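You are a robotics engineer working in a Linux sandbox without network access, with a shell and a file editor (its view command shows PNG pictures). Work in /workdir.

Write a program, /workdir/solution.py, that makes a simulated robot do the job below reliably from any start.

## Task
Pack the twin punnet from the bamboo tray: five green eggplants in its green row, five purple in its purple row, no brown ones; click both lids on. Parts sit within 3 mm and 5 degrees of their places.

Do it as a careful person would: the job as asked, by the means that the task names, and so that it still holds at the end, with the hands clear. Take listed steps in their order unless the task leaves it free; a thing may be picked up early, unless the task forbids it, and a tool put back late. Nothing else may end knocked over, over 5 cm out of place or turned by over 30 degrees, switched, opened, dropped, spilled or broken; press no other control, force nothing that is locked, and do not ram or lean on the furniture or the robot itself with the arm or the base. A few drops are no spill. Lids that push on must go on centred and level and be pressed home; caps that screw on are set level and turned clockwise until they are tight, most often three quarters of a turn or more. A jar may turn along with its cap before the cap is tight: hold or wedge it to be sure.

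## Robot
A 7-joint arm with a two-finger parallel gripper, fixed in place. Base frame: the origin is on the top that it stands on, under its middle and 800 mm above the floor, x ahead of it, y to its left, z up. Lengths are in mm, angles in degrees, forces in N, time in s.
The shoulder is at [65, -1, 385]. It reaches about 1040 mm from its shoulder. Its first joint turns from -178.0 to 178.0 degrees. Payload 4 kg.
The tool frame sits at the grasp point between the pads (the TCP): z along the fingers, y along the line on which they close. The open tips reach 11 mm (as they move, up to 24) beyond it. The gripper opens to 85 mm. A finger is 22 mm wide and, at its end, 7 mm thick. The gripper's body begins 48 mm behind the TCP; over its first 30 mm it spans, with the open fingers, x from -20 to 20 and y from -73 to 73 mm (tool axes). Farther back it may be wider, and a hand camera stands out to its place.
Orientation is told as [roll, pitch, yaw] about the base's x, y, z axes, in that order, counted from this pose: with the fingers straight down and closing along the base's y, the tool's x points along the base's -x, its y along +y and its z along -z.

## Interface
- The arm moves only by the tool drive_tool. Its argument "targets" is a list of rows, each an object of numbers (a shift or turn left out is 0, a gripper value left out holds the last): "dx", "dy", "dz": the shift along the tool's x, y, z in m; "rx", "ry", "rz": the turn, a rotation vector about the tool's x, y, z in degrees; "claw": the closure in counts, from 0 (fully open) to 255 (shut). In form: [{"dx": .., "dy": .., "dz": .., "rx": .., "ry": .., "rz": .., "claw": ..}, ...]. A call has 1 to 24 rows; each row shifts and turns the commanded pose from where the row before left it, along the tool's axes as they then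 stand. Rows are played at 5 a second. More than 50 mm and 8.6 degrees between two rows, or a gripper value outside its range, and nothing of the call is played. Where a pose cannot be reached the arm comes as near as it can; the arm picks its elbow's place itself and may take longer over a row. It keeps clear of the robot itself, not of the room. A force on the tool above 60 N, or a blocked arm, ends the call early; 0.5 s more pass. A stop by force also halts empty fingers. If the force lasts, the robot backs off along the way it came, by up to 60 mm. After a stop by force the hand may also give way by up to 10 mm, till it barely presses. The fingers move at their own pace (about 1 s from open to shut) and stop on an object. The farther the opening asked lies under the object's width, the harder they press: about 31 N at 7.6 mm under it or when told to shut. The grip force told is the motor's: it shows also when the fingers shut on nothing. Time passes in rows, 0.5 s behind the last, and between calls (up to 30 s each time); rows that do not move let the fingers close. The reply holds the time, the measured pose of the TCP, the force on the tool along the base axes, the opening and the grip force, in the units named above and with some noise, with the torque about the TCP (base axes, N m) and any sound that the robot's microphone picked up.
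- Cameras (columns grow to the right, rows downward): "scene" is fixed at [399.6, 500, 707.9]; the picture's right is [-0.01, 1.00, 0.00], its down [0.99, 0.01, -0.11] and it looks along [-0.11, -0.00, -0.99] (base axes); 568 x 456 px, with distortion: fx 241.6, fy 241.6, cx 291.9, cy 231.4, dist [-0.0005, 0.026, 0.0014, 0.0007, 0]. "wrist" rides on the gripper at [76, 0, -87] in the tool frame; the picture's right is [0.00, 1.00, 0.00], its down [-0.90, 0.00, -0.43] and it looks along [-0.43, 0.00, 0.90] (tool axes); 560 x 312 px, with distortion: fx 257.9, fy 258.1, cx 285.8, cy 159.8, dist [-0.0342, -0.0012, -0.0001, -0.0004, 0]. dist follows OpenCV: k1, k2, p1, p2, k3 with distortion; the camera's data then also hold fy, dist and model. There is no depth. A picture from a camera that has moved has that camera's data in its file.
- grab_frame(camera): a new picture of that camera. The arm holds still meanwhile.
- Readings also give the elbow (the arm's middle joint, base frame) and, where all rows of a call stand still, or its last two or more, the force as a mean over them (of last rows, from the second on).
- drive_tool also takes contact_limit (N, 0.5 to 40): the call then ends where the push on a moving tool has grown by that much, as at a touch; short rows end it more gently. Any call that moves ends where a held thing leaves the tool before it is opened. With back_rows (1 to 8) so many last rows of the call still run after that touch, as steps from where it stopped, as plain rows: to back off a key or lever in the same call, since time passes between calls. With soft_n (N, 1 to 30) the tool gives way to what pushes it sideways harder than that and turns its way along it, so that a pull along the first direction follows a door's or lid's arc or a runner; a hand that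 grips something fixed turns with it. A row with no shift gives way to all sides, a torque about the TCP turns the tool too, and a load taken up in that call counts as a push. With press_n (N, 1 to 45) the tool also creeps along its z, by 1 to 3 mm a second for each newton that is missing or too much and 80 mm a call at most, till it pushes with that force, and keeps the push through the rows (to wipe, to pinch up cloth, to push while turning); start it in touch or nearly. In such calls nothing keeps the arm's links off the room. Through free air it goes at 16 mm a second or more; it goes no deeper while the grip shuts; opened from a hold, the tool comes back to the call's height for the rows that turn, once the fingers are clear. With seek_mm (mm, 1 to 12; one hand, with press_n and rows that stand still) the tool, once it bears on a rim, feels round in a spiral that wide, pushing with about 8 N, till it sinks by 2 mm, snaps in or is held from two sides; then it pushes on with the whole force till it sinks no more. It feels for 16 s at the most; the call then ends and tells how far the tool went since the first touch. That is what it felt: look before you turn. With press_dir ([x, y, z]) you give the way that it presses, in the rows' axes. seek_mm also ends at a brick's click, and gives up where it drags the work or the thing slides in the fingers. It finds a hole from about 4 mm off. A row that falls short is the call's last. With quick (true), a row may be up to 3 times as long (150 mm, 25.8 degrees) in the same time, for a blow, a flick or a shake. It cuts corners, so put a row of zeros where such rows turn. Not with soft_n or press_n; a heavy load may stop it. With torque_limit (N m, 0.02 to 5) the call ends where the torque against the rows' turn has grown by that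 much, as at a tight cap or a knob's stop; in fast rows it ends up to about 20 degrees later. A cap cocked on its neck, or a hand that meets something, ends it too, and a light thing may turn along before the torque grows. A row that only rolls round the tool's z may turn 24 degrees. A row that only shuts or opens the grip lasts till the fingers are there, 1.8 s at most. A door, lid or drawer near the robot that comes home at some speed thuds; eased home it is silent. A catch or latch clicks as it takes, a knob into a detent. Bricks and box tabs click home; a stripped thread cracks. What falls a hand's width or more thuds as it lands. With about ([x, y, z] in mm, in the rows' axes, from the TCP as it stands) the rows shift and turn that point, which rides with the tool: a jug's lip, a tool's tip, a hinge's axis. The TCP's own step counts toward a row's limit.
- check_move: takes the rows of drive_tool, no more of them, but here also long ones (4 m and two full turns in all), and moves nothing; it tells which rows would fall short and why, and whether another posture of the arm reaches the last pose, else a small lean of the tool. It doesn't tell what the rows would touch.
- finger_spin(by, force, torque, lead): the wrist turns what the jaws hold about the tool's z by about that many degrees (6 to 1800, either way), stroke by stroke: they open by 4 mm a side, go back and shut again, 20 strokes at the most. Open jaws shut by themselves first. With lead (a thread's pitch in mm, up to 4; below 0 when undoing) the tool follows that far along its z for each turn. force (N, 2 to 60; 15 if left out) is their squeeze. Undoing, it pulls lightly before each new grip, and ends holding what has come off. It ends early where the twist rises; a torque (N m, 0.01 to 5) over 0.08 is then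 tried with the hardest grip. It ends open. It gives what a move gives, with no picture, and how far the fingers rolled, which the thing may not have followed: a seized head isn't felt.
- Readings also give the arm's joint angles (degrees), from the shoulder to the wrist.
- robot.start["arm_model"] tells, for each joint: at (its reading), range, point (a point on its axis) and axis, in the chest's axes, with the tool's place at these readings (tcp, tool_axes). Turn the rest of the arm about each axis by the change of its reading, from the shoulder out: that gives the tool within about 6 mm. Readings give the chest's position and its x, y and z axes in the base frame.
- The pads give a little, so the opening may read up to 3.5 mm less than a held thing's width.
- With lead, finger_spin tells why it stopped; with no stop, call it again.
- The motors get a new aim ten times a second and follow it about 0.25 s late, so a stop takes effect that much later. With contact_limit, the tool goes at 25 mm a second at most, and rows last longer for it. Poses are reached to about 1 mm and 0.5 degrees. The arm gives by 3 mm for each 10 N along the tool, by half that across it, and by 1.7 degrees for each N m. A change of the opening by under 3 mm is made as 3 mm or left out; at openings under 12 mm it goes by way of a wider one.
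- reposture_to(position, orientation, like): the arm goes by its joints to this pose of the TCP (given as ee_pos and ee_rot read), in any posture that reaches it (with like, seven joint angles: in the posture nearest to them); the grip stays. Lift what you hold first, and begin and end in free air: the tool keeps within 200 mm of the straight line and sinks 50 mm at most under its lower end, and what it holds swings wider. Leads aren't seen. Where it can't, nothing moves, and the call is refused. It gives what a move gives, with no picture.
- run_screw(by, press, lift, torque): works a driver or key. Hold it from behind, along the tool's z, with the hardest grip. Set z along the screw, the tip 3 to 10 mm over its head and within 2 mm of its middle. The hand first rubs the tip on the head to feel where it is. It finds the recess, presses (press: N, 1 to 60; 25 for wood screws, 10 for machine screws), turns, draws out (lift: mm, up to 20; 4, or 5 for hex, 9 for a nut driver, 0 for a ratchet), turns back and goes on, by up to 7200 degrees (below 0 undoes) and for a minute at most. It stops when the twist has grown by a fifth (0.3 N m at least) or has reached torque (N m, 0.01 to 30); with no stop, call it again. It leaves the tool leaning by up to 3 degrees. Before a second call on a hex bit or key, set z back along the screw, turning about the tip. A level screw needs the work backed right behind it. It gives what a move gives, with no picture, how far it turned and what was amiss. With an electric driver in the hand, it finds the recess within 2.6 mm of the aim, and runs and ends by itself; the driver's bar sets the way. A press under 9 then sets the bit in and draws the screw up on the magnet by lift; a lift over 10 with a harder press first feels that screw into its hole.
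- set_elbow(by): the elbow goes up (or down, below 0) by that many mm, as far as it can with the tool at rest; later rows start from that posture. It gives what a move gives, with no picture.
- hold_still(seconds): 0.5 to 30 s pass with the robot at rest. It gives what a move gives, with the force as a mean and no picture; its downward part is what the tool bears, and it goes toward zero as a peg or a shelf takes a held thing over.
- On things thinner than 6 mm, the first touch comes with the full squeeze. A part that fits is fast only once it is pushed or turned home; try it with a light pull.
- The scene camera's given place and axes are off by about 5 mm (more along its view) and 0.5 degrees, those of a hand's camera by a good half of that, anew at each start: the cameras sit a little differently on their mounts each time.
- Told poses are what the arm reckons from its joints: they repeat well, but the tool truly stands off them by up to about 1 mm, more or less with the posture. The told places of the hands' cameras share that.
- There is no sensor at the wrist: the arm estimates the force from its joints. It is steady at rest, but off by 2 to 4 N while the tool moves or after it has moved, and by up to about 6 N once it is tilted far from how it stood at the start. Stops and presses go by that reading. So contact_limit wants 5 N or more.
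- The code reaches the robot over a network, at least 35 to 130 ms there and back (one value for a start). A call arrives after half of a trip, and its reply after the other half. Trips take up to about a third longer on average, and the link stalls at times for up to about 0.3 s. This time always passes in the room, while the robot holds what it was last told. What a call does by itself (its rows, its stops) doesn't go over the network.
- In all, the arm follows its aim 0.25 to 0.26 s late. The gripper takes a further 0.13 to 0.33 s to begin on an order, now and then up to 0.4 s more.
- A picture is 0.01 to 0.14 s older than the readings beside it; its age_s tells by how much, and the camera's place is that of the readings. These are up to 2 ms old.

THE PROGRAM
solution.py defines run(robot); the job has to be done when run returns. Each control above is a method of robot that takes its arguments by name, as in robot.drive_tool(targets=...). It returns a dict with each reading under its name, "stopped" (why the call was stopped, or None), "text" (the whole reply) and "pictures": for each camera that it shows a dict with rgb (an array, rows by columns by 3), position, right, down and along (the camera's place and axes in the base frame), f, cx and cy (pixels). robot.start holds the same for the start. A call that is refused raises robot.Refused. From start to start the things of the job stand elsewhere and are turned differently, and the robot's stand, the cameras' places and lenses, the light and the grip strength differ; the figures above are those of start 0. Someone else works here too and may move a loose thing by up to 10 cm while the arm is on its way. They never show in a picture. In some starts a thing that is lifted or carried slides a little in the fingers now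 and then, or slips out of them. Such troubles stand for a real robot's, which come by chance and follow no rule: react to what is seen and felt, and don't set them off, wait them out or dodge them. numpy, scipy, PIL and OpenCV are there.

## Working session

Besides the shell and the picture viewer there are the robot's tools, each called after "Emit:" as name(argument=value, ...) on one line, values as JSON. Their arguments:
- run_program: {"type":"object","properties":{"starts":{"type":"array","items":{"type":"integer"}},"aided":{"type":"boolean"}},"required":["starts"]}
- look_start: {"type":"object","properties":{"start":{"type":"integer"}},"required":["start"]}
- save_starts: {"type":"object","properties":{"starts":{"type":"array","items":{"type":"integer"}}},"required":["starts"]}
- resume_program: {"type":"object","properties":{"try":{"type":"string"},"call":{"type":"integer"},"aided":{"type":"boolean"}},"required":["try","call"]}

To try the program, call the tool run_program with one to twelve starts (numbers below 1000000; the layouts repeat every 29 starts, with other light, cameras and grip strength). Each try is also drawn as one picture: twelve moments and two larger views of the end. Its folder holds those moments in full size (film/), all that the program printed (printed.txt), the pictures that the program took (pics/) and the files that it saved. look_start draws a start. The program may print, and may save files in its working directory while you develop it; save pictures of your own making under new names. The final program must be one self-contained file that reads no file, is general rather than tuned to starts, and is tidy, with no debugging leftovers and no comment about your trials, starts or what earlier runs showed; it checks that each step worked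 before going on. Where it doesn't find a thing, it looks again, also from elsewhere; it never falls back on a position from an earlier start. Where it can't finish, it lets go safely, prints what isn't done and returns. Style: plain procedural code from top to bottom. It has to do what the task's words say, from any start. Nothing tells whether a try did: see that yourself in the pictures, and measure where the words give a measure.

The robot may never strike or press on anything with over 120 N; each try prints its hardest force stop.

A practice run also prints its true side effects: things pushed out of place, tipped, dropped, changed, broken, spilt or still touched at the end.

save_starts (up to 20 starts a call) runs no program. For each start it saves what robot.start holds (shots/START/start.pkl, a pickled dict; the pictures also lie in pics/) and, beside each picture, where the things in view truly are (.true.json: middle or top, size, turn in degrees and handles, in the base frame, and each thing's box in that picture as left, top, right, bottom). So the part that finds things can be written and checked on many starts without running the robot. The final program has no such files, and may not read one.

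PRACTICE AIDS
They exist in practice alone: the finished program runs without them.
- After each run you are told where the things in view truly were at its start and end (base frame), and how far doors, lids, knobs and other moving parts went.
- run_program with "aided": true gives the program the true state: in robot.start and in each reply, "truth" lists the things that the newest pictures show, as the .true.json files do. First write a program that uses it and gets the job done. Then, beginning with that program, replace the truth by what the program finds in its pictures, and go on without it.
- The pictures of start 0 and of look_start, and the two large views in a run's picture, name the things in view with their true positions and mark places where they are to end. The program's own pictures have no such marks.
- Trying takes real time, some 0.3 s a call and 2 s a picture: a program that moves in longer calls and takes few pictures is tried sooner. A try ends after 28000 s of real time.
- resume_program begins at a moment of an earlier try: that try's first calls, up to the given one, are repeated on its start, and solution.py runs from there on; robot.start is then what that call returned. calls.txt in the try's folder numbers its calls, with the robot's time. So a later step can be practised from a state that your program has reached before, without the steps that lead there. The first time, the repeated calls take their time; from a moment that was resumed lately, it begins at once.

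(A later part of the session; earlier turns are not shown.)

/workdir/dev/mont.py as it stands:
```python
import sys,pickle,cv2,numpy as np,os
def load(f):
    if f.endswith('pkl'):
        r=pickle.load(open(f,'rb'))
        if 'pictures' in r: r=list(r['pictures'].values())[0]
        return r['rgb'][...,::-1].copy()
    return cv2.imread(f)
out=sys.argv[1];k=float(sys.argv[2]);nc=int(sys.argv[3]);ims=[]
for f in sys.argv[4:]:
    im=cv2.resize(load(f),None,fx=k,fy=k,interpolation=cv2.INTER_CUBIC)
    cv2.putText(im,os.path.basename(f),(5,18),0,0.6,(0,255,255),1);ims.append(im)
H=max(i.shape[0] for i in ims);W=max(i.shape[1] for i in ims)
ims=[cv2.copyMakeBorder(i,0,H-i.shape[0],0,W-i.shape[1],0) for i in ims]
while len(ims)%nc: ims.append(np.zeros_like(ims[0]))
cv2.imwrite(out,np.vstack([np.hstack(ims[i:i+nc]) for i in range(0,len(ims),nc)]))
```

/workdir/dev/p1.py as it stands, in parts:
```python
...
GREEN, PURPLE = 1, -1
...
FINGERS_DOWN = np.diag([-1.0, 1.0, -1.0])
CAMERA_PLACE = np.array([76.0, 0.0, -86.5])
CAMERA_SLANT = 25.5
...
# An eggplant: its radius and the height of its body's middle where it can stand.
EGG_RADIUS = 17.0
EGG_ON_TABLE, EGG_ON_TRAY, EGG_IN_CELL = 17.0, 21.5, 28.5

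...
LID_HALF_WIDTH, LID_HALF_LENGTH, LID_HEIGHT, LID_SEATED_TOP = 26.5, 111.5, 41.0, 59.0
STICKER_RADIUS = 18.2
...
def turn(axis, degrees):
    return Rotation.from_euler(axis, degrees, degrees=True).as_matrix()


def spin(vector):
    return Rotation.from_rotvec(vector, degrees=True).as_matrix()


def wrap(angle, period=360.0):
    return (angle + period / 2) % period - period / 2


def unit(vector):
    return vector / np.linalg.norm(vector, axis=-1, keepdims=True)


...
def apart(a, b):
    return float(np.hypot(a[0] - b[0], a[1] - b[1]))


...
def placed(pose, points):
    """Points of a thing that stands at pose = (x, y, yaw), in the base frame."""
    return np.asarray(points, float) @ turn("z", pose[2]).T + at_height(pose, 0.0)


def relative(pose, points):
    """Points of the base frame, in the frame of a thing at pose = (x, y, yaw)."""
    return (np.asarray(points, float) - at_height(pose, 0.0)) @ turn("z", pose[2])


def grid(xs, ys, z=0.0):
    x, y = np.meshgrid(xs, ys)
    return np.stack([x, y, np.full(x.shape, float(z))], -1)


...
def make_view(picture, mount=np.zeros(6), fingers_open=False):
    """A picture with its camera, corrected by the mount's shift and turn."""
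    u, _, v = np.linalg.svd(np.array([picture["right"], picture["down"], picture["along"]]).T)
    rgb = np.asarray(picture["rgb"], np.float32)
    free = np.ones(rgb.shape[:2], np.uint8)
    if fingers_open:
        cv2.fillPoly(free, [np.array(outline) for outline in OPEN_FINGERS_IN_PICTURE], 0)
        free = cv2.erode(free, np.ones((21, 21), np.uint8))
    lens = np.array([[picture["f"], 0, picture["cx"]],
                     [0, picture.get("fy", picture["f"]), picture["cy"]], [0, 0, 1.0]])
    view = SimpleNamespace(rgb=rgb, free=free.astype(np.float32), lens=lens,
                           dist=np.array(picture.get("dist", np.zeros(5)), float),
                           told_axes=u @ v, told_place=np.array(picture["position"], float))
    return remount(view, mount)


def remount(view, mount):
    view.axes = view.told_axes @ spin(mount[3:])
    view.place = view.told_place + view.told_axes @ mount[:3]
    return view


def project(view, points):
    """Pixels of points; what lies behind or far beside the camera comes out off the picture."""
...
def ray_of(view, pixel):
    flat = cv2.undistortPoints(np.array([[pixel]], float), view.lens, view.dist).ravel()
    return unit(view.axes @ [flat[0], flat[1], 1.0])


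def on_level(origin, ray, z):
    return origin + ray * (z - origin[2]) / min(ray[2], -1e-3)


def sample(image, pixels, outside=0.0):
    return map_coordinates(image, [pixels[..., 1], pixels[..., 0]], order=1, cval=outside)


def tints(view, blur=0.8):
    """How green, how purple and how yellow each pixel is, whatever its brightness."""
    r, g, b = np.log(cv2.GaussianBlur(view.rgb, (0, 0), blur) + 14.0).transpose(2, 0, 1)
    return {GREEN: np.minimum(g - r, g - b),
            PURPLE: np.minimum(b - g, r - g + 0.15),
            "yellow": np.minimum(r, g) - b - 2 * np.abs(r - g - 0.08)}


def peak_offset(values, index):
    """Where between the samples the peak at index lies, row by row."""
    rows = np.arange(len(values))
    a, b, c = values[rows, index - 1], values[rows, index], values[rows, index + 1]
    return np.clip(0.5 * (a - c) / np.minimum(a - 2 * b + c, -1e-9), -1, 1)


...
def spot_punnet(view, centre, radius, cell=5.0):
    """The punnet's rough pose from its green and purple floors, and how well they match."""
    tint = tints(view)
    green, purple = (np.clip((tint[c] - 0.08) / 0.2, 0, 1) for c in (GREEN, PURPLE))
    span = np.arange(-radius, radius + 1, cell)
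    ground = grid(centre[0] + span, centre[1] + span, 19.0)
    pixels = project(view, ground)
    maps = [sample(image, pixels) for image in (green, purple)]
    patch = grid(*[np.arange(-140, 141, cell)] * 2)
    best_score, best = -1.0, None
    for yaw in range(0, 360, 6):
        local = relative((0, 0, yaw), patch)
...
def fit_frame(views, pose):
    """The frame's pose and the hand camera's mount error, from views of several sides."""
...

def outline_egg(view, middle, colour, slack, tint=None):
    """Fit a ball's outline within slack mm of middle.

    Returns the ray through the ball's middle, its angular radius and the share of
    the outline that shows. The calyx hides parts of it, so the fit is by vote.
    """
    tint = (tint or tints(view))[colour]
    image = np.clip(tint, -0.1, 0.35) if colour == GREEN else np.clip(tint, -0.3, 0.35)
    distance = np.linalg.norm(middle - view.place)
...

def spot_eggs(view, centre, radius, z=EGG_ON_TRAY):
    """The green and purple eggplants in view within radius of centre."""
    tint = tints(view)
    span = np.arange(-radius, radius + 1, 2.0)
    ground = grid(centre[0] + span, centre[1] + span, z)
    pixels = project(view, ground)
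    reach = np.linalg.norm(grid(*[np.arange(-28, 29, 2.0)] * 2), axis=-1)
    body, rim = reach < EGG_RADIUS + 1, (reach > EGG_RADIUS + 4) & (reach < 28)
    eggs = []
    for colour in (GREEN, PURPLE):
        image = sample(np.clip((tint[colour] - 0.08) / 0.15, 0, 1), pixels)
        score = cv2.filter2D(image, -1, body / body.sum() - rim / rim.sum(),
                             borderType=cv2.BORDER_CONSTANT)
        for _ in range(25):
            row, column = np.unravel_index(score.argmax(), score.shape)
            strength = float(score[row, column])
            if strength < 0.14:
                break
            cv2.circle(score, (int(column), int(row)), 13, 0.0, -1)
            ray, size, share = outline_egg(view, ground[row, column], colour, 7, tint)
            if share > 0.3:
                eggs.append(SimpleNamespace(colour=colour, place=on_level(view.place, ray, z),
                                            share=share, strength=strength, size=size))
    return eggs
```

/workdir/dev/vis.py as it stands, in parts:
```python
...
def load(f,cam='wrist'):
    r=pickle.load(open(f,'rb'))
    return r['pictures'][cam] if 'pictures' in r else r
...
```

```bash
cd /workdir; cat > dev/t2.py <<'E'
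import sys,pickle,glob,json,time;sys.path.insert(0,'/workdir/dev')
from p1 import *
np.set_printoptions(suppress=True,precision=1)
def things(r):
    T=r['truth']; return T['things'] if isinstance(T,dict) else T
def L(s,n): return [pickle.load(open(f,'rb')) for f in sorted(glob.glob(f'runs/010_start{s}/*_{n}.pkl'))]
out={};A=[];Hs=[]
for s in (0,3,7,8,10,13,14,17,19,22,25,26):
    Rs=L(s,'cal*')+L(s,'tray')+L(s,'lids*')
    t=[t for t in things(Rs[1]) if t['name']=='twin punnet'][0]
    V=[make_view(r['pictures']['wrist'],fingers_open=True) for r in Rs]
    p0,sc=spot_punnet(V[0],t['centre'],150,3.0)
    p,m,sup=fit_frame(V,p0);out[s]=(p,m)
    off=np.mean([np.array(r['pictures']['wrist']['position'])-r['ee'][0]-r['ee'][1]@CAMERA_PLACE for r in Rs],0)
    print(s,p,m,round(sup),t['centre'][:2],'off',off)
    v=remount(V[7],m);t0=time.time()
    E=spot_eggs(v,placed(p,[200,0,0]),330)
    T=[t for t in things(Rs[7]) if t['name']=='trimmed eggplant']
    print('   ',len(E),round(time.time()-t0,1),' '.join(f"{'GP'[e.colour<0]}{min(apart(e.place,t['centre']) for t in T):.1f}/{e.share:.2f}/{e.strength:.2f}" for e in E))
    for i in range(4):
        a,b=L(s,f'hovA{i}')[0],L(s,f'hovB{i}')[0]
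        tt=min([t for t in things(b) if 'egg' in t['name']],key=lambda t:apart(t['centre'],b['ee'][0]))
        e=min(E,key=lambda e:apart(e.place,tt['centre']))
        o=[]
        for r in (a,b):
            v=make_view(r['pictures']['wrist'],m);ray,size,share=outline_egg(v,e.place,e.colour,5)
            o.append((v.place,ray,size,share))
        M=sum(np.eye(3)-np.outer(r,r) for _,r,_,_ in o);X=np.linalg.solve(M,sum((np.eye(3)-np.outer(r,r))@c for c,r,_,_ in o))
        row=np.r_[relative((*tt['centre'][:2],p[2]),on_level(o[0][0],o[0][1],21.5))[:2],relative((*tt['centre'][:2],p[2]),on_level(o[1][0],o[1][1],21.5))[:2],X[2],o[0][2]*np.linalg.norm(o[0][0]-X),o[1][2]*np.linalg.norm(o[1][0]-X),o[0][3],o[1][3]]
        A.append(np.r_[i,row])
pickle.dump(out,open('dev/cal010.pkl','wb'))
A=np.array(A);np.set_printoptions(precision=2)
for i in range(4): print(i,A[A[:,0]==i,1:].mean(0),A[A[:,0]==i,1:].std(0),A[A[:,0]==i,-2:].min(0))
E
python3 dev/t2.py
```

```text
0 [378.6 330.9  45. ] [-0.5  3.2  2.   0.1 -0.   0.1] 121 [379.0, 332.0] off [-0.5 -0.5 -0.4]
    23 0.3 G1.5/1.00/0.71 G127.4/0.40/0.57 G1.1/0.90/0.56 G104.8/0.56/0.56 G1.7/0.89/0.52 G112.9/0.51/0.48 G116.9/0.51/0.41 G120.9/0.33/0.41 G1.0/1.00/0.41 G116.2/0.46/0.37 G1.0/1.00/0.24 P168.0/0.32/0.53 P187.0/0.35/0.51 P1.2/0.93/0.45 P2.0/0.89/0.45 P171.5/0.33/0.42 P182.3/0.32/0.41 P1.9/1.00/0.37 P1.2/1.00/0.37 P176.7/0.40/0.37 P178.0/0.31/0.36 P1.7/0.96/0.36 P174.0/0.39/0.33
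3 [414.1 368.1  45.1] [-1.2  1.7  0.9  0.1  0.3 -0.1] 110 [414.0, 368.0] off [-0.1  0.8 -0.2]
    20 0.3 G0.6/1.00/0.63 G120.3/0.36/0.61 G109.5/0.47/0.55 G104.7/0.33/0.54 G114.0/0.50/0.51 G1.3/1.00/0.51 G104.4/0.53/0.51 G0.1/0.92/0.43 G0.7/0.99/0.34 G0.5/1.00/0.18 P165.2/0.35/0.53 P177.1/0.33/0.46 P164.8/0.49/0.42 P1.0/0.96/0.40 P0.4/0.90/0.37 P171.3/0.40/0.37 P176.4/0.38/0.35 P0.6/1.00/0.33 P0.8/0.97/0.33 P1.2/1.00/0.32
7 [309.  262.   44.9] [ 0.5  0.4  6.6  0.  -0.   0.1] 119 [308.0, 262.0] off [ 0.8  0.2 -0.3]
    20 0.3 G0.1/1.00/0.65 G123.9/0.54/0.54 G111.4/0.49/0.51 G111.2/0.50/0.50 G1.3/1.00/0.50 G112.3/0.50/0.49 G0.9/1.00/0.42 G114.5/0.46/0.35 G0.3/1.00/0.34 G0.5/1.00/0.17 P172.8/0.39/0.54 P179.2/0.32/0.50 P174.7/0.46/0.49 P173.7/0.43/0.46 P175.3/0.38/0.37 P1.6/0.93/0.36 P0.9/0.97/0.31 P1.5/0.93/0.31 P0.7/1.00/0.30 P0.4/1.00/0.29
8 [552.7  17.3  -0. ] [-0.3  2.3  3.8  0.2 -0.  -0. ] 119 [553.0, 17.0] off [ 0.2  0.6 -0.1]
    19 0.3 G1.2/1.00/0.72 G0.6/1.00/0.59 G102.0/0.44/0.58 G0.4/1.00/0.54 G113.7/0.36/0.52 G101.9/0.49/0.49 G108.6/0.53/0.48 G0.9/1.00/0.44 G100.2/0.49/0.39 G0.1/1.00/0.32 P1.3/0.94/0.44 P0.6/0.94/0.44 P160.6/0.32/0.41 P173.8/0.31/0.40 P164.1/0.39/0.40 P0.8/1.00/0.40 P1.5/1.00/0.39 P1.8/0.96/0.37 P171.5/0.36/0.30
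10 [379.6 402.3  45. ] [-0.7  0.2 -2.9 -0.1  0.3  0.2] 122 [379.0, 403.0] off [ 0.6 -0.7 -0.4]
    18 0.3 G1.0/1.00/0.71 G0.8/1.00/0.61 G1.2/0.99/0.58 G116.9/0.38/0.52 G105.2/0.32/0.50 G107.2/0.47/0.48 G1.2/1.00/0.45 G104.0/0.54/0.43 G108.6/0.40/0.39 G1.1/1.00/0.33 P2.3/0.94/0.50 P2.6/0.94/0.47 P1.2/1.00/0.45 P1.4/1.00/0.44 P0.6/0.99/0.43 P165.5/0.32/0.37 P168.9/0.36/0.32 P165.6/0.36/0.30
13 [413.6 367.   45.2] [ 1.7  2.4 -0.2 -0.2  0.   0. ] 117 [414.0, 368.0] off [-0.3  0.8 -0.4]
    17 0.3 G1.1/1.00/0.78 G1.5/1.00/0.67 G0.8/1.00/0.67 G119.0/0.32/0.57 G0.9/1.00/0.57 G126.4/0.32/0.49 G0.5/1.00/0.48 P170.7/0.31/0.53 P0.9/0.96/0.48 P0.5/0.90/0.48 P2.0/1.00/0.43 P1.0/0.92/0.41 P0.6/1.00/0.40 P169.4/0.31/0.37 P170.9/0.39/0.35 P168.1/0.38/0.33 P166.0/0.32/0.31
14 [502.9  67.3  -0. ] [ 2.6  1.4 -0.4 -0.1  0.   0. ] 120 [503.0, 67.0] off [-0.1  0.7 -0.2]
    22 0.3 G0.8/1.00/0.65 G128.9/0.38/0.57 G133.6/0.35/0.49 G0.4/1.00/0.49 G127.7/0.49/0.47 G130.2/0.50/0.47 G122.4/0.50/0.43 G0.6/0.97/0.42 G0.9/1.00/0.33 G0.5/1.00/0.17 G118.2/0.32/0.17 P195.2/0.35/0.53 P192.7/0.50/0.48 P185.2/0.31/0.48 P190.2/0.42/0.45 P184.3/0.36/0.43 P1.5/0.92/0.40 P0.9/0.96/0.39 P184.5/0.31/0.35 P1.1/1.00/0.34 P0.8/1.00/0.30 P0.8/0.93/0.30
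17 [342.7 296.3  45. ] [-0.2  0.8 -6.1 -0.2  0.1  0. ] 124 [344.0, 297.0] off [-0.7 -0.2 -0.2]
    23 0.3 G1.4/1.00/0.67 G0.9/0.99/0.56 G123.6/0.46/0.53 G1.2/0.89/0.49 G129.4/0.36/0.49 G125.7/0.51/0.41 G127.4/0.36/0.40 G122.6/0.33/0.40 G1.4/0.97/0.39 G122.8/0.49/0.35 G127.4/0.42/0.33 G1.3/1.00/0.25 P191.1/0.38/0.53 P185.8/0.31/0.50 P0.5/0.90/0.45 P1.8/0.90/0.43 P189.3/0.35/0.42 P184.8/0.35/0.40 P2.3/1.00/0.37 P0.9/1.00/0.36 P187.5/0.35/0.36 P1.0/0.99/0.35 P189.4/0.35/0.34
19 [379.5 332.4  45.1] [ 2.1  2.6 -0.8  0.3  0.  -0.1] 118 [379.0, 332.0] off [ 1.1  0.1 -0.5]
    20 0.4 G0.1/1.00/0.64 G102.6/0.38/0.59 G102.2/0.38/0.51 G99.9/0.49/0.51 G0.5/1.00/0.49 G103.1/0.42/0.45 G95.7/0.40/0.45 G0.9/1.00/0.43 G0.8/1.00/0.35 G0.5/1.00/0.18 P161.7/0.32/0.51 P158.1/0.33/0.41 P1.8/0.97/0.41 P164.9/0.38/0.41 P1.1/0.93/0.40 P161.6/0.39/0.40 P0.8/1.00/0.36 P0.3/0.97/0.35 P1.5/1.00/0.35 P157.7/0.42/0.34
22 [379.2 403.9  45. ] [0.2 2.2 6.8 0.3 0.  0.2] 116 [379.0, 403.0] off [ 0.6  0.9 -0.3]
    21 0.4 G0.4/1.00/0.64 G108.2/0.46/0.58 G103.6/0.49/0.51 G108.5/0.43/0.51 G103.7/0.50/0.50 G0.4/1.00/0.50 G0.4/1.00/0.46 G101.0/0.33/0.41 G103.3/0.47/0.36 G0.8/1.00/0.35 G0.4/1.00/0.23 P170.3/0.31/0.53 P162.7/0.35/0.47 P166.9/0.33/0.46 P166.1/0.40/0.42 P164.1/0.32/0.37 P0.3/0.96/0.37 P1.1/0.93/0.36 P0.7/1.00/0.35 P0.4/0.92/0.32 P1.2/1.00/0.31
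25 [380.1 332.8  44.9] [ 0.4 -0.4  0.3 -0.3 -0.3  0.2] 124 [379.0, 332.0] off [ 0.8  0.4 -0.4]
    21 0.4 G0.5/1.00/0.72 G1.5/1.00/0.60 G118.0/0.49/0.57 G1.3/1.00/0.54 G121.4/0.46/0.49 G1.3/1.00/0.48 G120.9/0.51/0.39 G116.3/0.40/0.39 G1.3/1.00/0.36 P179.2/0.33/0.52 P184.8/0.35/0.51 P1.8/0.93/0.45 P1.7/0.99/0.43 P180.7/0.32/0.41 P1.7/1.00/0.39 P185.9/0.32/0.38 P0.7/1.00/0.38 P181.3/0.33/0.37 P0.8/0.93/0.36 P178.2/0.38/0.34 P182.8/0.43/0.33
26 [344.5 367.3  45. ] [-0.9  0.7 -5.4 -0.3  0.   0.2] 120 [344.0, 368.0] off [ 0.8 -0.3 -0.4]
    18 0.3 G0.5/1.00/0.74 G0.5/1.00/0.63 G1.2/0.99/0.59 G99.0/0.53/0.54 G1.1/1.00/0.48 G108.0/0.31/0.47 G104.9/0.50/0.38 G1.1/1.00/0.35 P2.3/0.92/0.54 P1.9/0.97/0.53 P161.3/0.33/0.51 P1.1/1.00/0.49 P0.8/0.89/0.48 P0.8/1.00/0.47 P185.8/0.35/0.35 P164.4/0.32/0.32 P170.6/0.38/0.31 P182.3/0.42/0.27
0 [ 0.25  0.02  0.29 -0.43 22.86 16.46 16.48  1.    0.94] [0.62 0.74 0.62 0.71 0.74 0.11 0.15 0.01 0.05] [0.99 0.86]
1 [-0.01 -0.61  0.1  -1.14 22.86 16.22 15.93  0.97  0.99] [0.79 0.7  0.74 0.81 0.71 0.05 0.05 0.02 0.01] [0.94 0.96]
2 [ 0.12 -0.17  0.2  -0.56 22.51 16.67 16.48  1.    1.  ] [0.57 0.5  0.53 0.53 0.53 0.09 0.11 0.   0.  ] [1. 1.]
3 [ 0.24 -0.28  0.45 -1.01 23.38 16.1  15.9   0.99  1.  ] [0.76 0.69 0.78 0.6  0.41 0.11 0.08 0.01 0.  ] [0.96 0.99]
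```

```bash
cd /workdir/runs; python3 ../dev/mont.py ../dev/a.png 1.0 3 010_start{7,17,26}/*_lids.pkl 010_start{7,17,26}/*_lidsB.pkl 010_start{14,25,8}/*_lids.pkl
```

```text
(no output)
```

View /workdir/dev/a.png

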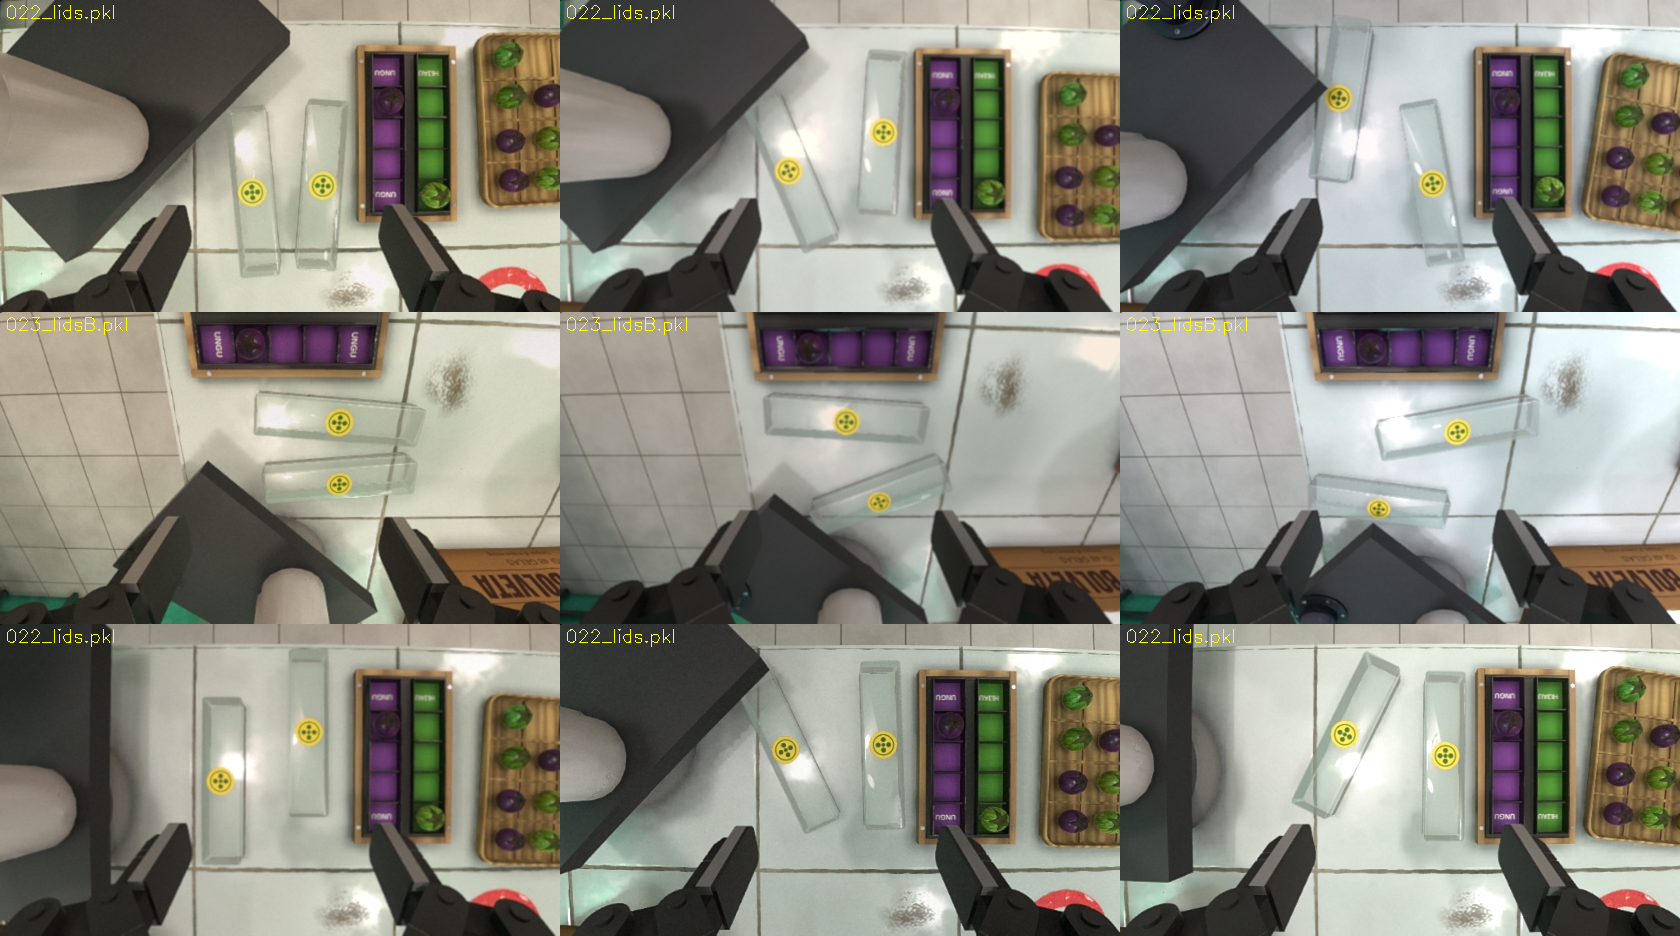

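```bash
cd /workdir; python3 - <<'E'
s=open('dev/p1.py').read()
a=s.index('def outline_egg');b=s.index('def spot_eggs')
s=s[:a]+'''def outline_egg(view, middle, slack, colour=None):
    """Fit a ball's outline within slack mm of middle.

    With a colour, the outline is where that tint ends; without, it is any change of shade,
    as against a cell's floor. The calyx hides parts of it, so the fit is by vote.
    Returns the ray through the ball's middle and the share of the outline that shows.
    """
    if colour is None:
        images = view.shades
    else:
        images = [np.clip(view.tints[colour], -0.1 if colour == GREEN else -0.3, 0.35)]
    distance = np.linalg.norm(middle - view.place)
    ahead = (middle - view.place) / distance
    right = unit(np.cross(view.axes[:, 1], ahead))
    plane = np.array([right, np.cross(ahead, right)])
    angles = np.radians(np.arange(0, 360, 5))
    spokes = np.stack([np.cos(angles), np.sin(angles)], 1)
    edge = max(0.8, 1.2 * distance / view.lens[0, 0])

    def step(flat, way):
        inner, outer = (project(view, middle + (flat + side * edge * way) @ plane) for side in (-1, 1))
        return np.nan_to_num([sample(image, inner, np.nan) - sample(image, outer, np.nan)
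                              for image in images])

    def fall(flat):
        if colour is not None:
            return step(flat, spokes)[0]
        return (np.linalg.norm(step(flat, spokes), axis=0)
                - np.linalg.norm(step(flat, spokes[:, ::-1] * [1, -1]), axis=0))

    shifts = grid(*[np.arange(-slack, slack + 0.1, 0.75)] * 2)[..., :2].reshape(-1, 2)
    radii = EGG_RADIUS + np.array([-0.7, 0.0, 0.7])
    votes = [np.clip(fall(shifts[:, None] + radius * spokes), -0.05, 0.2).mean(1) for radius in radii]
    size, index = np.unravel_index(np.argmax(votes), (len(radii), len(shifts)))
    circle = np.r_[shifts[index], radii[size]]
    steps = np.arange(-2.5, 2.51, 0.25)
    for _ in range(2):
        falls = fall(circle[:2] + (circle[2] + steps)[:, None, None] * spokes).T
        falls = gaussian_filter1d(falls, 1.5, axis=1, mode="nearest")
        index = falls.argmax(1)
        inside = np.clip(index, 1, len(steps) - 2)
        good = (index == inside) & (falls.max(1) > 0.08)
        if good.sum() < 8:
            return ahead, 0.0
        lengths = circle[2] + steps[inside] + 0.25 * peak_offset(falls, inside)
        rim = (circle[:2] + lengths[:, None] * spokes)[good]

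        def misses(c):
            return np.r_[np.linalg.norm(rim - c[:2], axis=1) - c[2], 0.7 * (c[2] - EGG_RADIUS)]

        circle = least_squares(misses, circle, loss="cauchy", f_scale=0.6).x
    share = np.sum(np.abs(misses(circle)[:-1]) < 1.0) / len(spokes)
    return unit(middle + circle[:2] @ plane - view.place), share


def spot_eggs(view, centre, radius):
    """The green and purple eggplants in view within radius of centre."""
    span = np.arange(-radius, radius + 1, 2.0)
    ground = grid(centre[0] + span, centre[1] + span, EGG_ON_TRAY)
    pixels = project(view, ground)
    reach = np.linalg.norm(grid(*[np.arange(-28, 29, 2.0)] * 2), axis=-1)
    body, rim = reach < EGG_RADIUS + 1, (reach > EGG_RADIUS + 4) & (reach < 28)
    eggs = []
    for colour in (GREEN, PURPLE):
        image = sample(np.clip((view.tints[colour] - 0.04) / 0.15, 0, 1), pixels)
        score = cv2.filter2D(image, -1, body / body.sum() - rim / rim.sum(),
                             borderType=cv2.BORDER_CONSTANT)
        for _ in range(25):
            row, column = np.unravel_index(score.argmax(), score.shape)
            if score[row, column] < 0.1:
                break
            strength = float(score[row, column])
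            cv2.circle(score, (int(column), int(row)), 13, 0.0, -1)
            ray, share = outline_egg(view, ground[row, column], 6, colour)
            if share > 0.62:
                eggs.append(SimpleNamespace(colour=colour, ray=ray, seen_from=view.place, share=share, strength=strength,
                                            place=on_level(view.place, ray, EGG_ON_TRAY)))
    return eggs


# ---------------------------------------------------------------- seeing lids

def sticker_ink(points, blur):
    """How dark the sticker's print is at these points of it: a ring and five dots."""
    def within(distance, radius):
        return 0.5 + 0.5 * np.tanh((radius - distance) / blur)

    x, y = np.abs(points[:, 0]), np.abs(points[:, 1])
    radius = np.hypot(x, y)
    dot = np.hypot(np.maximum(x, y) - 6.9, np.minimum(x, y))
    return within(dot, 3.0) + within(radius, 1.9) + within(radius, 13.95) - within(radius, 12.65)


def fit_sticker(view, middle, axes, moves, squash=1.0):
    """Fit the sticker's print, starting from its middle and its lid's axes.

    moves lists what may change, in the lid's axes: 0 to 2 shifts, 3 to 5 turns.
    Returns the middle, the axes and how well the print matches, up to 1.
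    """
    points = grid(*[np.arange(-16, 16.1, 0.5)] * 2).reshape(-1, 3)
    points = points[np.linalg.norm(points, axis=1) < 16]
    pixel = np.linalg.norm(middle - view.place) / view.lens[0, 0]

    def moved(x):
        change = np.zeros(6)
        change[moves] = x
        return middle + axes @ change[:3], axes @ spin(change[3:])

    def misses(x, image, ink):
        centre, turned = moved(x)
        seen = sample(image, project(view, centre + points * [squash, 1, 1] @ turned.T))
        seen = seen.mean() - seen
        return seen / (np.linalg.norm(seen) + 1e-6) - ink

    x = np.zeros(len(moves))
    for extra in (1.6, 0.7, 0.25):
        image = cv2.GaussianBlur(view.rgb[..., 0], (0, 0), max(extra / pixel, 0.4))
        ink = sticker_ink(points, 1.15 * np.hypot(extra, pixel))
        ink = unit(ink - ink.mean())
        fit = least_squares(lambda x: misses(x - 100, image, ink), x + 100, diff_step=5e-4)
        x = fit.x - 100
    return *moved(x), 1 - fit.cost


def wall_evidence(view, middle, yaw):
    """How clearly the long edges of a lid show if it lies across yaw."""
    grey = np.log(view.rgb.sum(2) + 30)
    total = 0.0
    for side in (-1, 1):
        for z in (middle[2], middle[2] - LID_HEIGHT):
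            strip = grid(side * LID_HALF_WIDTH + np.arange(-4, 4.1, 0.5), np.arange(-104, 105, 4.0), z)
            pixels = project(view, placed((middle[0], middle[1], yaw), strip))
            seen = sample(view.free, pixels).min(1) > 0.99
            if seen.sum() > 12:
                profile = sample(grey, pixels[seen])
                total += np.abs(np.median(profile[:, 4:] - profile[:, :-4], axis=0)).max()
    return total


def spot_stickers(view, z):
    """Level stickers in view, taken to lie at height z, as (middle, yaw up to quarter turns)."""
    count, _, stats, centres = cv2.connectedComponentsWithStats(
        cv2.morphologyEx((view.tints["yellow"] > 0.55).astype(np.uint8), cv2.MORPH_CLOSE,
                         np.ones((7, 7), np.uint8)))
    found = []
    for (left, top, width, height, _), centre in zip(stats[1:count], centres[1:count]):
        middle = on_level(view.place, ray_of(view, (left + (width - 1) / 2, top + (height - 1) / 2)), z)
        size = max(width, height) * ((middle - view.place) @ view.axes[:, 2]) / view.lens[0, 0]
        if not 0.6 < size / (2 * STICKER_RADIUS) < 1.7:
            continue
        fits = [fit_sticker(view, middle, turn("z", yaw), [0, 1, 5]) for yaw in (0, 30, 60)]
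        middle, axes, match = max(fits, key=lambda fit: fit[2])
        if match > 0.55:
            found.append((middle, np.degrees(np.arctan2(axes[1, 0], axes[0, 0])), match))
    return found
'''
s=s.replace('''def tints(view, blur=0.8):
    """How green, how purple and how yellow each pixel is, whatever its brightness."""
    r, g, b = np.log(cv2.GaussianBlur(view.rgb, (0, 0), blur) + 14.0).transpose(2, 0, 1)
    return {GREEN: np.minimum(g - r, g - b),
            PURPLE: np.minimum(b - g, r - g + 0.15),
            "yellow": np.minimum(r, g) - b - 2 * np.abs(r - g - 0.08)}


''','')
s=s.replace('''    view = SimpleNamespace(rgb=rgb, free=free.astype(np.float32), lens=lens,
''','''    r, g, b = shades = np.log(cv2.GaussianBlur(rgb, (0, 0), 0.8) + 14.0).transpose(2, 0, 1)
    tints = {GREEN: np.minimum(g - r, g - b), PURPLE: np.minimum(b - g, r - g + 0.15),
             "yellow": np.minimum(r, g) - b - 2 * np.abs(r - g - 0.08)}
    view = SimpleNamespace(rgb=rgb, shades=shades, tints=tints, free=free.astype(np.float32), lens=lens,
''')
s=s.replace('''    tint = tints(view)
    green, purple = (np.clip((tint[c] - 0.08)''','''    green, purple = (np.clip((view.tints[c] - 0.08)''')
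s=s.replace('EGG_RADIUS = 17.0','EGG_RADIUS = 16.4').replace('17.0, 21.5, 28.5','18.5, 23.0, 30.0').replace('[76.0, 0.0, -86.5]','[76.2, 0.0, -86.2]')
open('dev/p1.py','w').write(s)
E
cat > dev/t3.py <<'E'
import sys,pickle,glob,json,time;sys.path.insert(0,'/workdir/dev')
from p1 import *
np.set_printoptions(suppress=True,precision=1)
def things(r):
    T=r['truth']; return T['things'] if isinstance(T,dict) else T
def L(s,n): return [pickle.load(open(f,'rb')) for f in sorted(glob.glob(f'runs/010_start{s}/*_{n}.pkl'))]
cal=pickle.load(open('dev/cal010.pkl','rb'))
for s in cal:
    p,m=cal[s]
    off=np.mean([np.array(r['pictures']['wrist']['position'])-r['ee'][0]-r['ee'][1]@CAMERA_PLACE for r in L(s,'cal*')],0)
    def V(r,fo=False):
        v=make_view(r['pictures']['wrist'],m,fo);v.place=v.place-off;return v
    E=spot_eggs(V(L(s,'tray')[0]),placed(p,[200,0,0]),330)
    o=f'{s} eggs {len(E)} {min(e.strength for e in E):.2f} '
    for i in (0,1):
        for n in ('grip','held','placed'):
            r=L(s,f'{n}{i}')[0];t=min([t for t in things(r) if 'egg' in t['name']],key=lambda t:np.linalg.norm(t['centre']-r['ee'][0]))
            if apart(t['centre'],r['ee'][0])>14 or (n!='placed' and r['width']<30): continue
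            c=np.array(t['centre'])-[0,0,1];v=V(r)
            ray,sh=outline_egg(v,c+[2,-2,0],5)
            o+=f" {n[0]}{i}{relative((*c[:2],p[2]),on_level(v.place,ray,c[2]))[:2]}{sh:.2f}"
    print(o)
    if 'lid' in sys.argv:
      o='      '
      for r in L(s,'lids*'):
        v=V(r,True);t0=time.time()
        for mid,yaw,ma in spot_stickers(v,41):
            t=min([t for t in things(r) if 'lid' in t['name']],key=lambda t:apart(t['centre'],mid))
            e=wrap(yaw-t['yaw'],90)
            o+=f" [{apart(t['centre'],mid):.1f} {e:.1f} m{ma:.2f} {wall_evidence(v,mid,t['yaw']+e):.2f}/{wall_evidence(v,mid,t['yaw']+e+90):.2f}]"
      print(o,round(time.time()-t0,1))
E
python3 dev/t3.py lid
```

```text
0 eggs 10 0.44  g0[-0.   1.6]0.72 h0[-0.1  1.1]0.67 p0[-0.4  0.1]0.96 g1[-0.4 -0.1]0.88 h1[-0.4  0.9]0.78 p1[-0.3  0.6]0.75
       [0.6 -0.4 m0.96 0.34/0.02] [0.7 -0.6 m0.97 0.33/0.03] [1.1 -0.7 m0.97 0.42/0.04] [0.9 -0.4 m0.95 0.28/0.01] 0.4
3 eggs 10 0.35  g1[0.6 0.3]0.74 h1[0.6 1. ]0.65 p1[-0.   1.5]0.81
       [0.6 0.3 m0.99 0.54/0.01] [0.8 0.4 m0.99 0.42/0.03] [1.1 0.3 m0.96 0.46/0.02] [0.8 0.3 m0.97 0.34/0.01] 0.2
7 eggs 10 0.34  g0[-0.1  1.7]0.81 h0[-0.2  1.8]0.72 p0[-0.4  1. ]1.00 g1[-0.1 -0.2]0.90 h1[-0.4  1.3]0.83 p1[-1.  1.]0.82
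       [0.7 -0.5 m0.99 0.49/0.02] [0.2 -0.6 m0.99 0.46/0.02] [0.6 -0.5 m0.99 0.60/0.03] [0.3 -0.3 m0.98 0.33/0.02] 0.2
8 eggs 10 0.44  g1[-0.6  0.5]0.92 h1[-0.4  0.8]0.69 p1[-0.9  0.5]0.75
       [0.4 -0.2 m0.98 0.62/0.01] [0.8 0.3 m0.99 0.57/0.01] [0.7 0.4 m0.98 0.70/0.02] [0.7 -0.6 m0.97 0.46/0.01] 0.2
10 eggs 10 0.51  g1[-0.4  0.4]0.88 h1[0.3 0.9]0.83 p1[-0.3  0.7]0.74
       [0.5 0.2 m0.98 0.85/0.02] [0.4 0.1 m0.98 0.46/0.03] [0.5 0.0 m0.98 0.61/0.03] [0.8 -0.3 m0.96 0.36/0.02] 0.2
13 eggs 10 0.48  g1[-1.2 -0.8]0.88 h1[-0.6 -0.5]0.82 p1[-0.7 -0.2]0.82
       [2.2 0.5 m0.98 0.60/0.02] [2.4 -0.3 m0.99 0.56/0.01] [2.1 -0.2 m0.99 0.71/0.02] [1.9 1.2 m0.98 0.39/0.01] 0.2
14 eggs 10 0.35  g0[0.6 1.8]0.81 h0[0.3 2.3]0.72 p0[0.1 0.9]0.99 g1[0.1 0.1]0.81 h1[0.1 0.8]0.72 p1[0.  0.6]0.76
       [0.4 0.3 m0.98 0.31/0.02] [0.2 -0.2 m0.98 0.59/0.01] [0.6 0.3 m0.98 0.53/0.02] [0.1 -0.3 m0.96 0.30/0.01] 0.2
17 eggs 10 0.44  g0[-0.2  2.3]0.78 h0[0.3 2.2]0.74 p0[-0.2  0.9]0.89 g1[-0.4  0.8]0.88 h1[-0.3  0.9]0.71 p1[-0.   1.1]0.72
       [0.2 0.4 m0.98 0.38/0.01] [0.6 -0.1 m0.98 0.42/0.01] [0.3 0.3 m0.98 0.44/0.02] [1.1 1.0 m0.95 0.22/0.01] 0.2
19 eggs 10 0.35  g0[-1.1  1.4]0.75 h0[0.1 1.7]0.71 p0[-0.3  1. ]0.99 g1[-0.8  0.1]0.86 h1[-0.6 -0. ]0.76 p1[-0.2  0.4]0.81
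       [0.9 0.1 m0.99 0.45/0.02] [0.9 -0.2 m0.99 0.69/0.02] [0.7 -0.1 m0.99 0.64/0.03] [0.7 -0.5 m0.98 0.36/0.02] 0.2
22 eggs 10 0.38  g1[-0.1  0.2]0.92 h1[-0.4  0.3]0.78 p1[0.3 0.7]0.79
       [0.5 0.0 m0.98 0.54/0.02] [0.6 0.3 m0.97 0.80/0.02] [0.6 -0.1 m0.97 0.78/0.03] [0.6 -0.1 m0.97 0.40/0.01] 0.3
25 eggs 10 0.44  g0[0.6 2.5]0.71 h0[0.3 1.3]0.75 p0[0.2 0.8]0.94 g1[-0.   0.8]0.83 h1[0.6 1. ]0.83 p1[0.2 1.1]0.78
       [0.5 -0.1 m0.98 0.54/0.02] [0.8 -0.4 m0.98 0.57/0.02] [0.6 -0.4 m0.99 0.67/0.04] [1.1 -0.5 m0.97 0.32/0.02] 0.2
26 eggs 10 0.54  g0[0.3 0.7]0.69 h0[-0.3  1.8]0.75 p0[0.5 0.6]0.89 g1[0.3 0.2]0.90 h1[0.1 0.2]0.76 p1[-0.6  1.1]0.83
       [0.9 0.4 m0.86 0.38/0.02] [0.4 -0.2 m0.99 0.26/0.02] [0.6 -0.3 m0.99 0.39/0.02] [0.9 1.1 m0.84 0.25/0.01] 0.2
```

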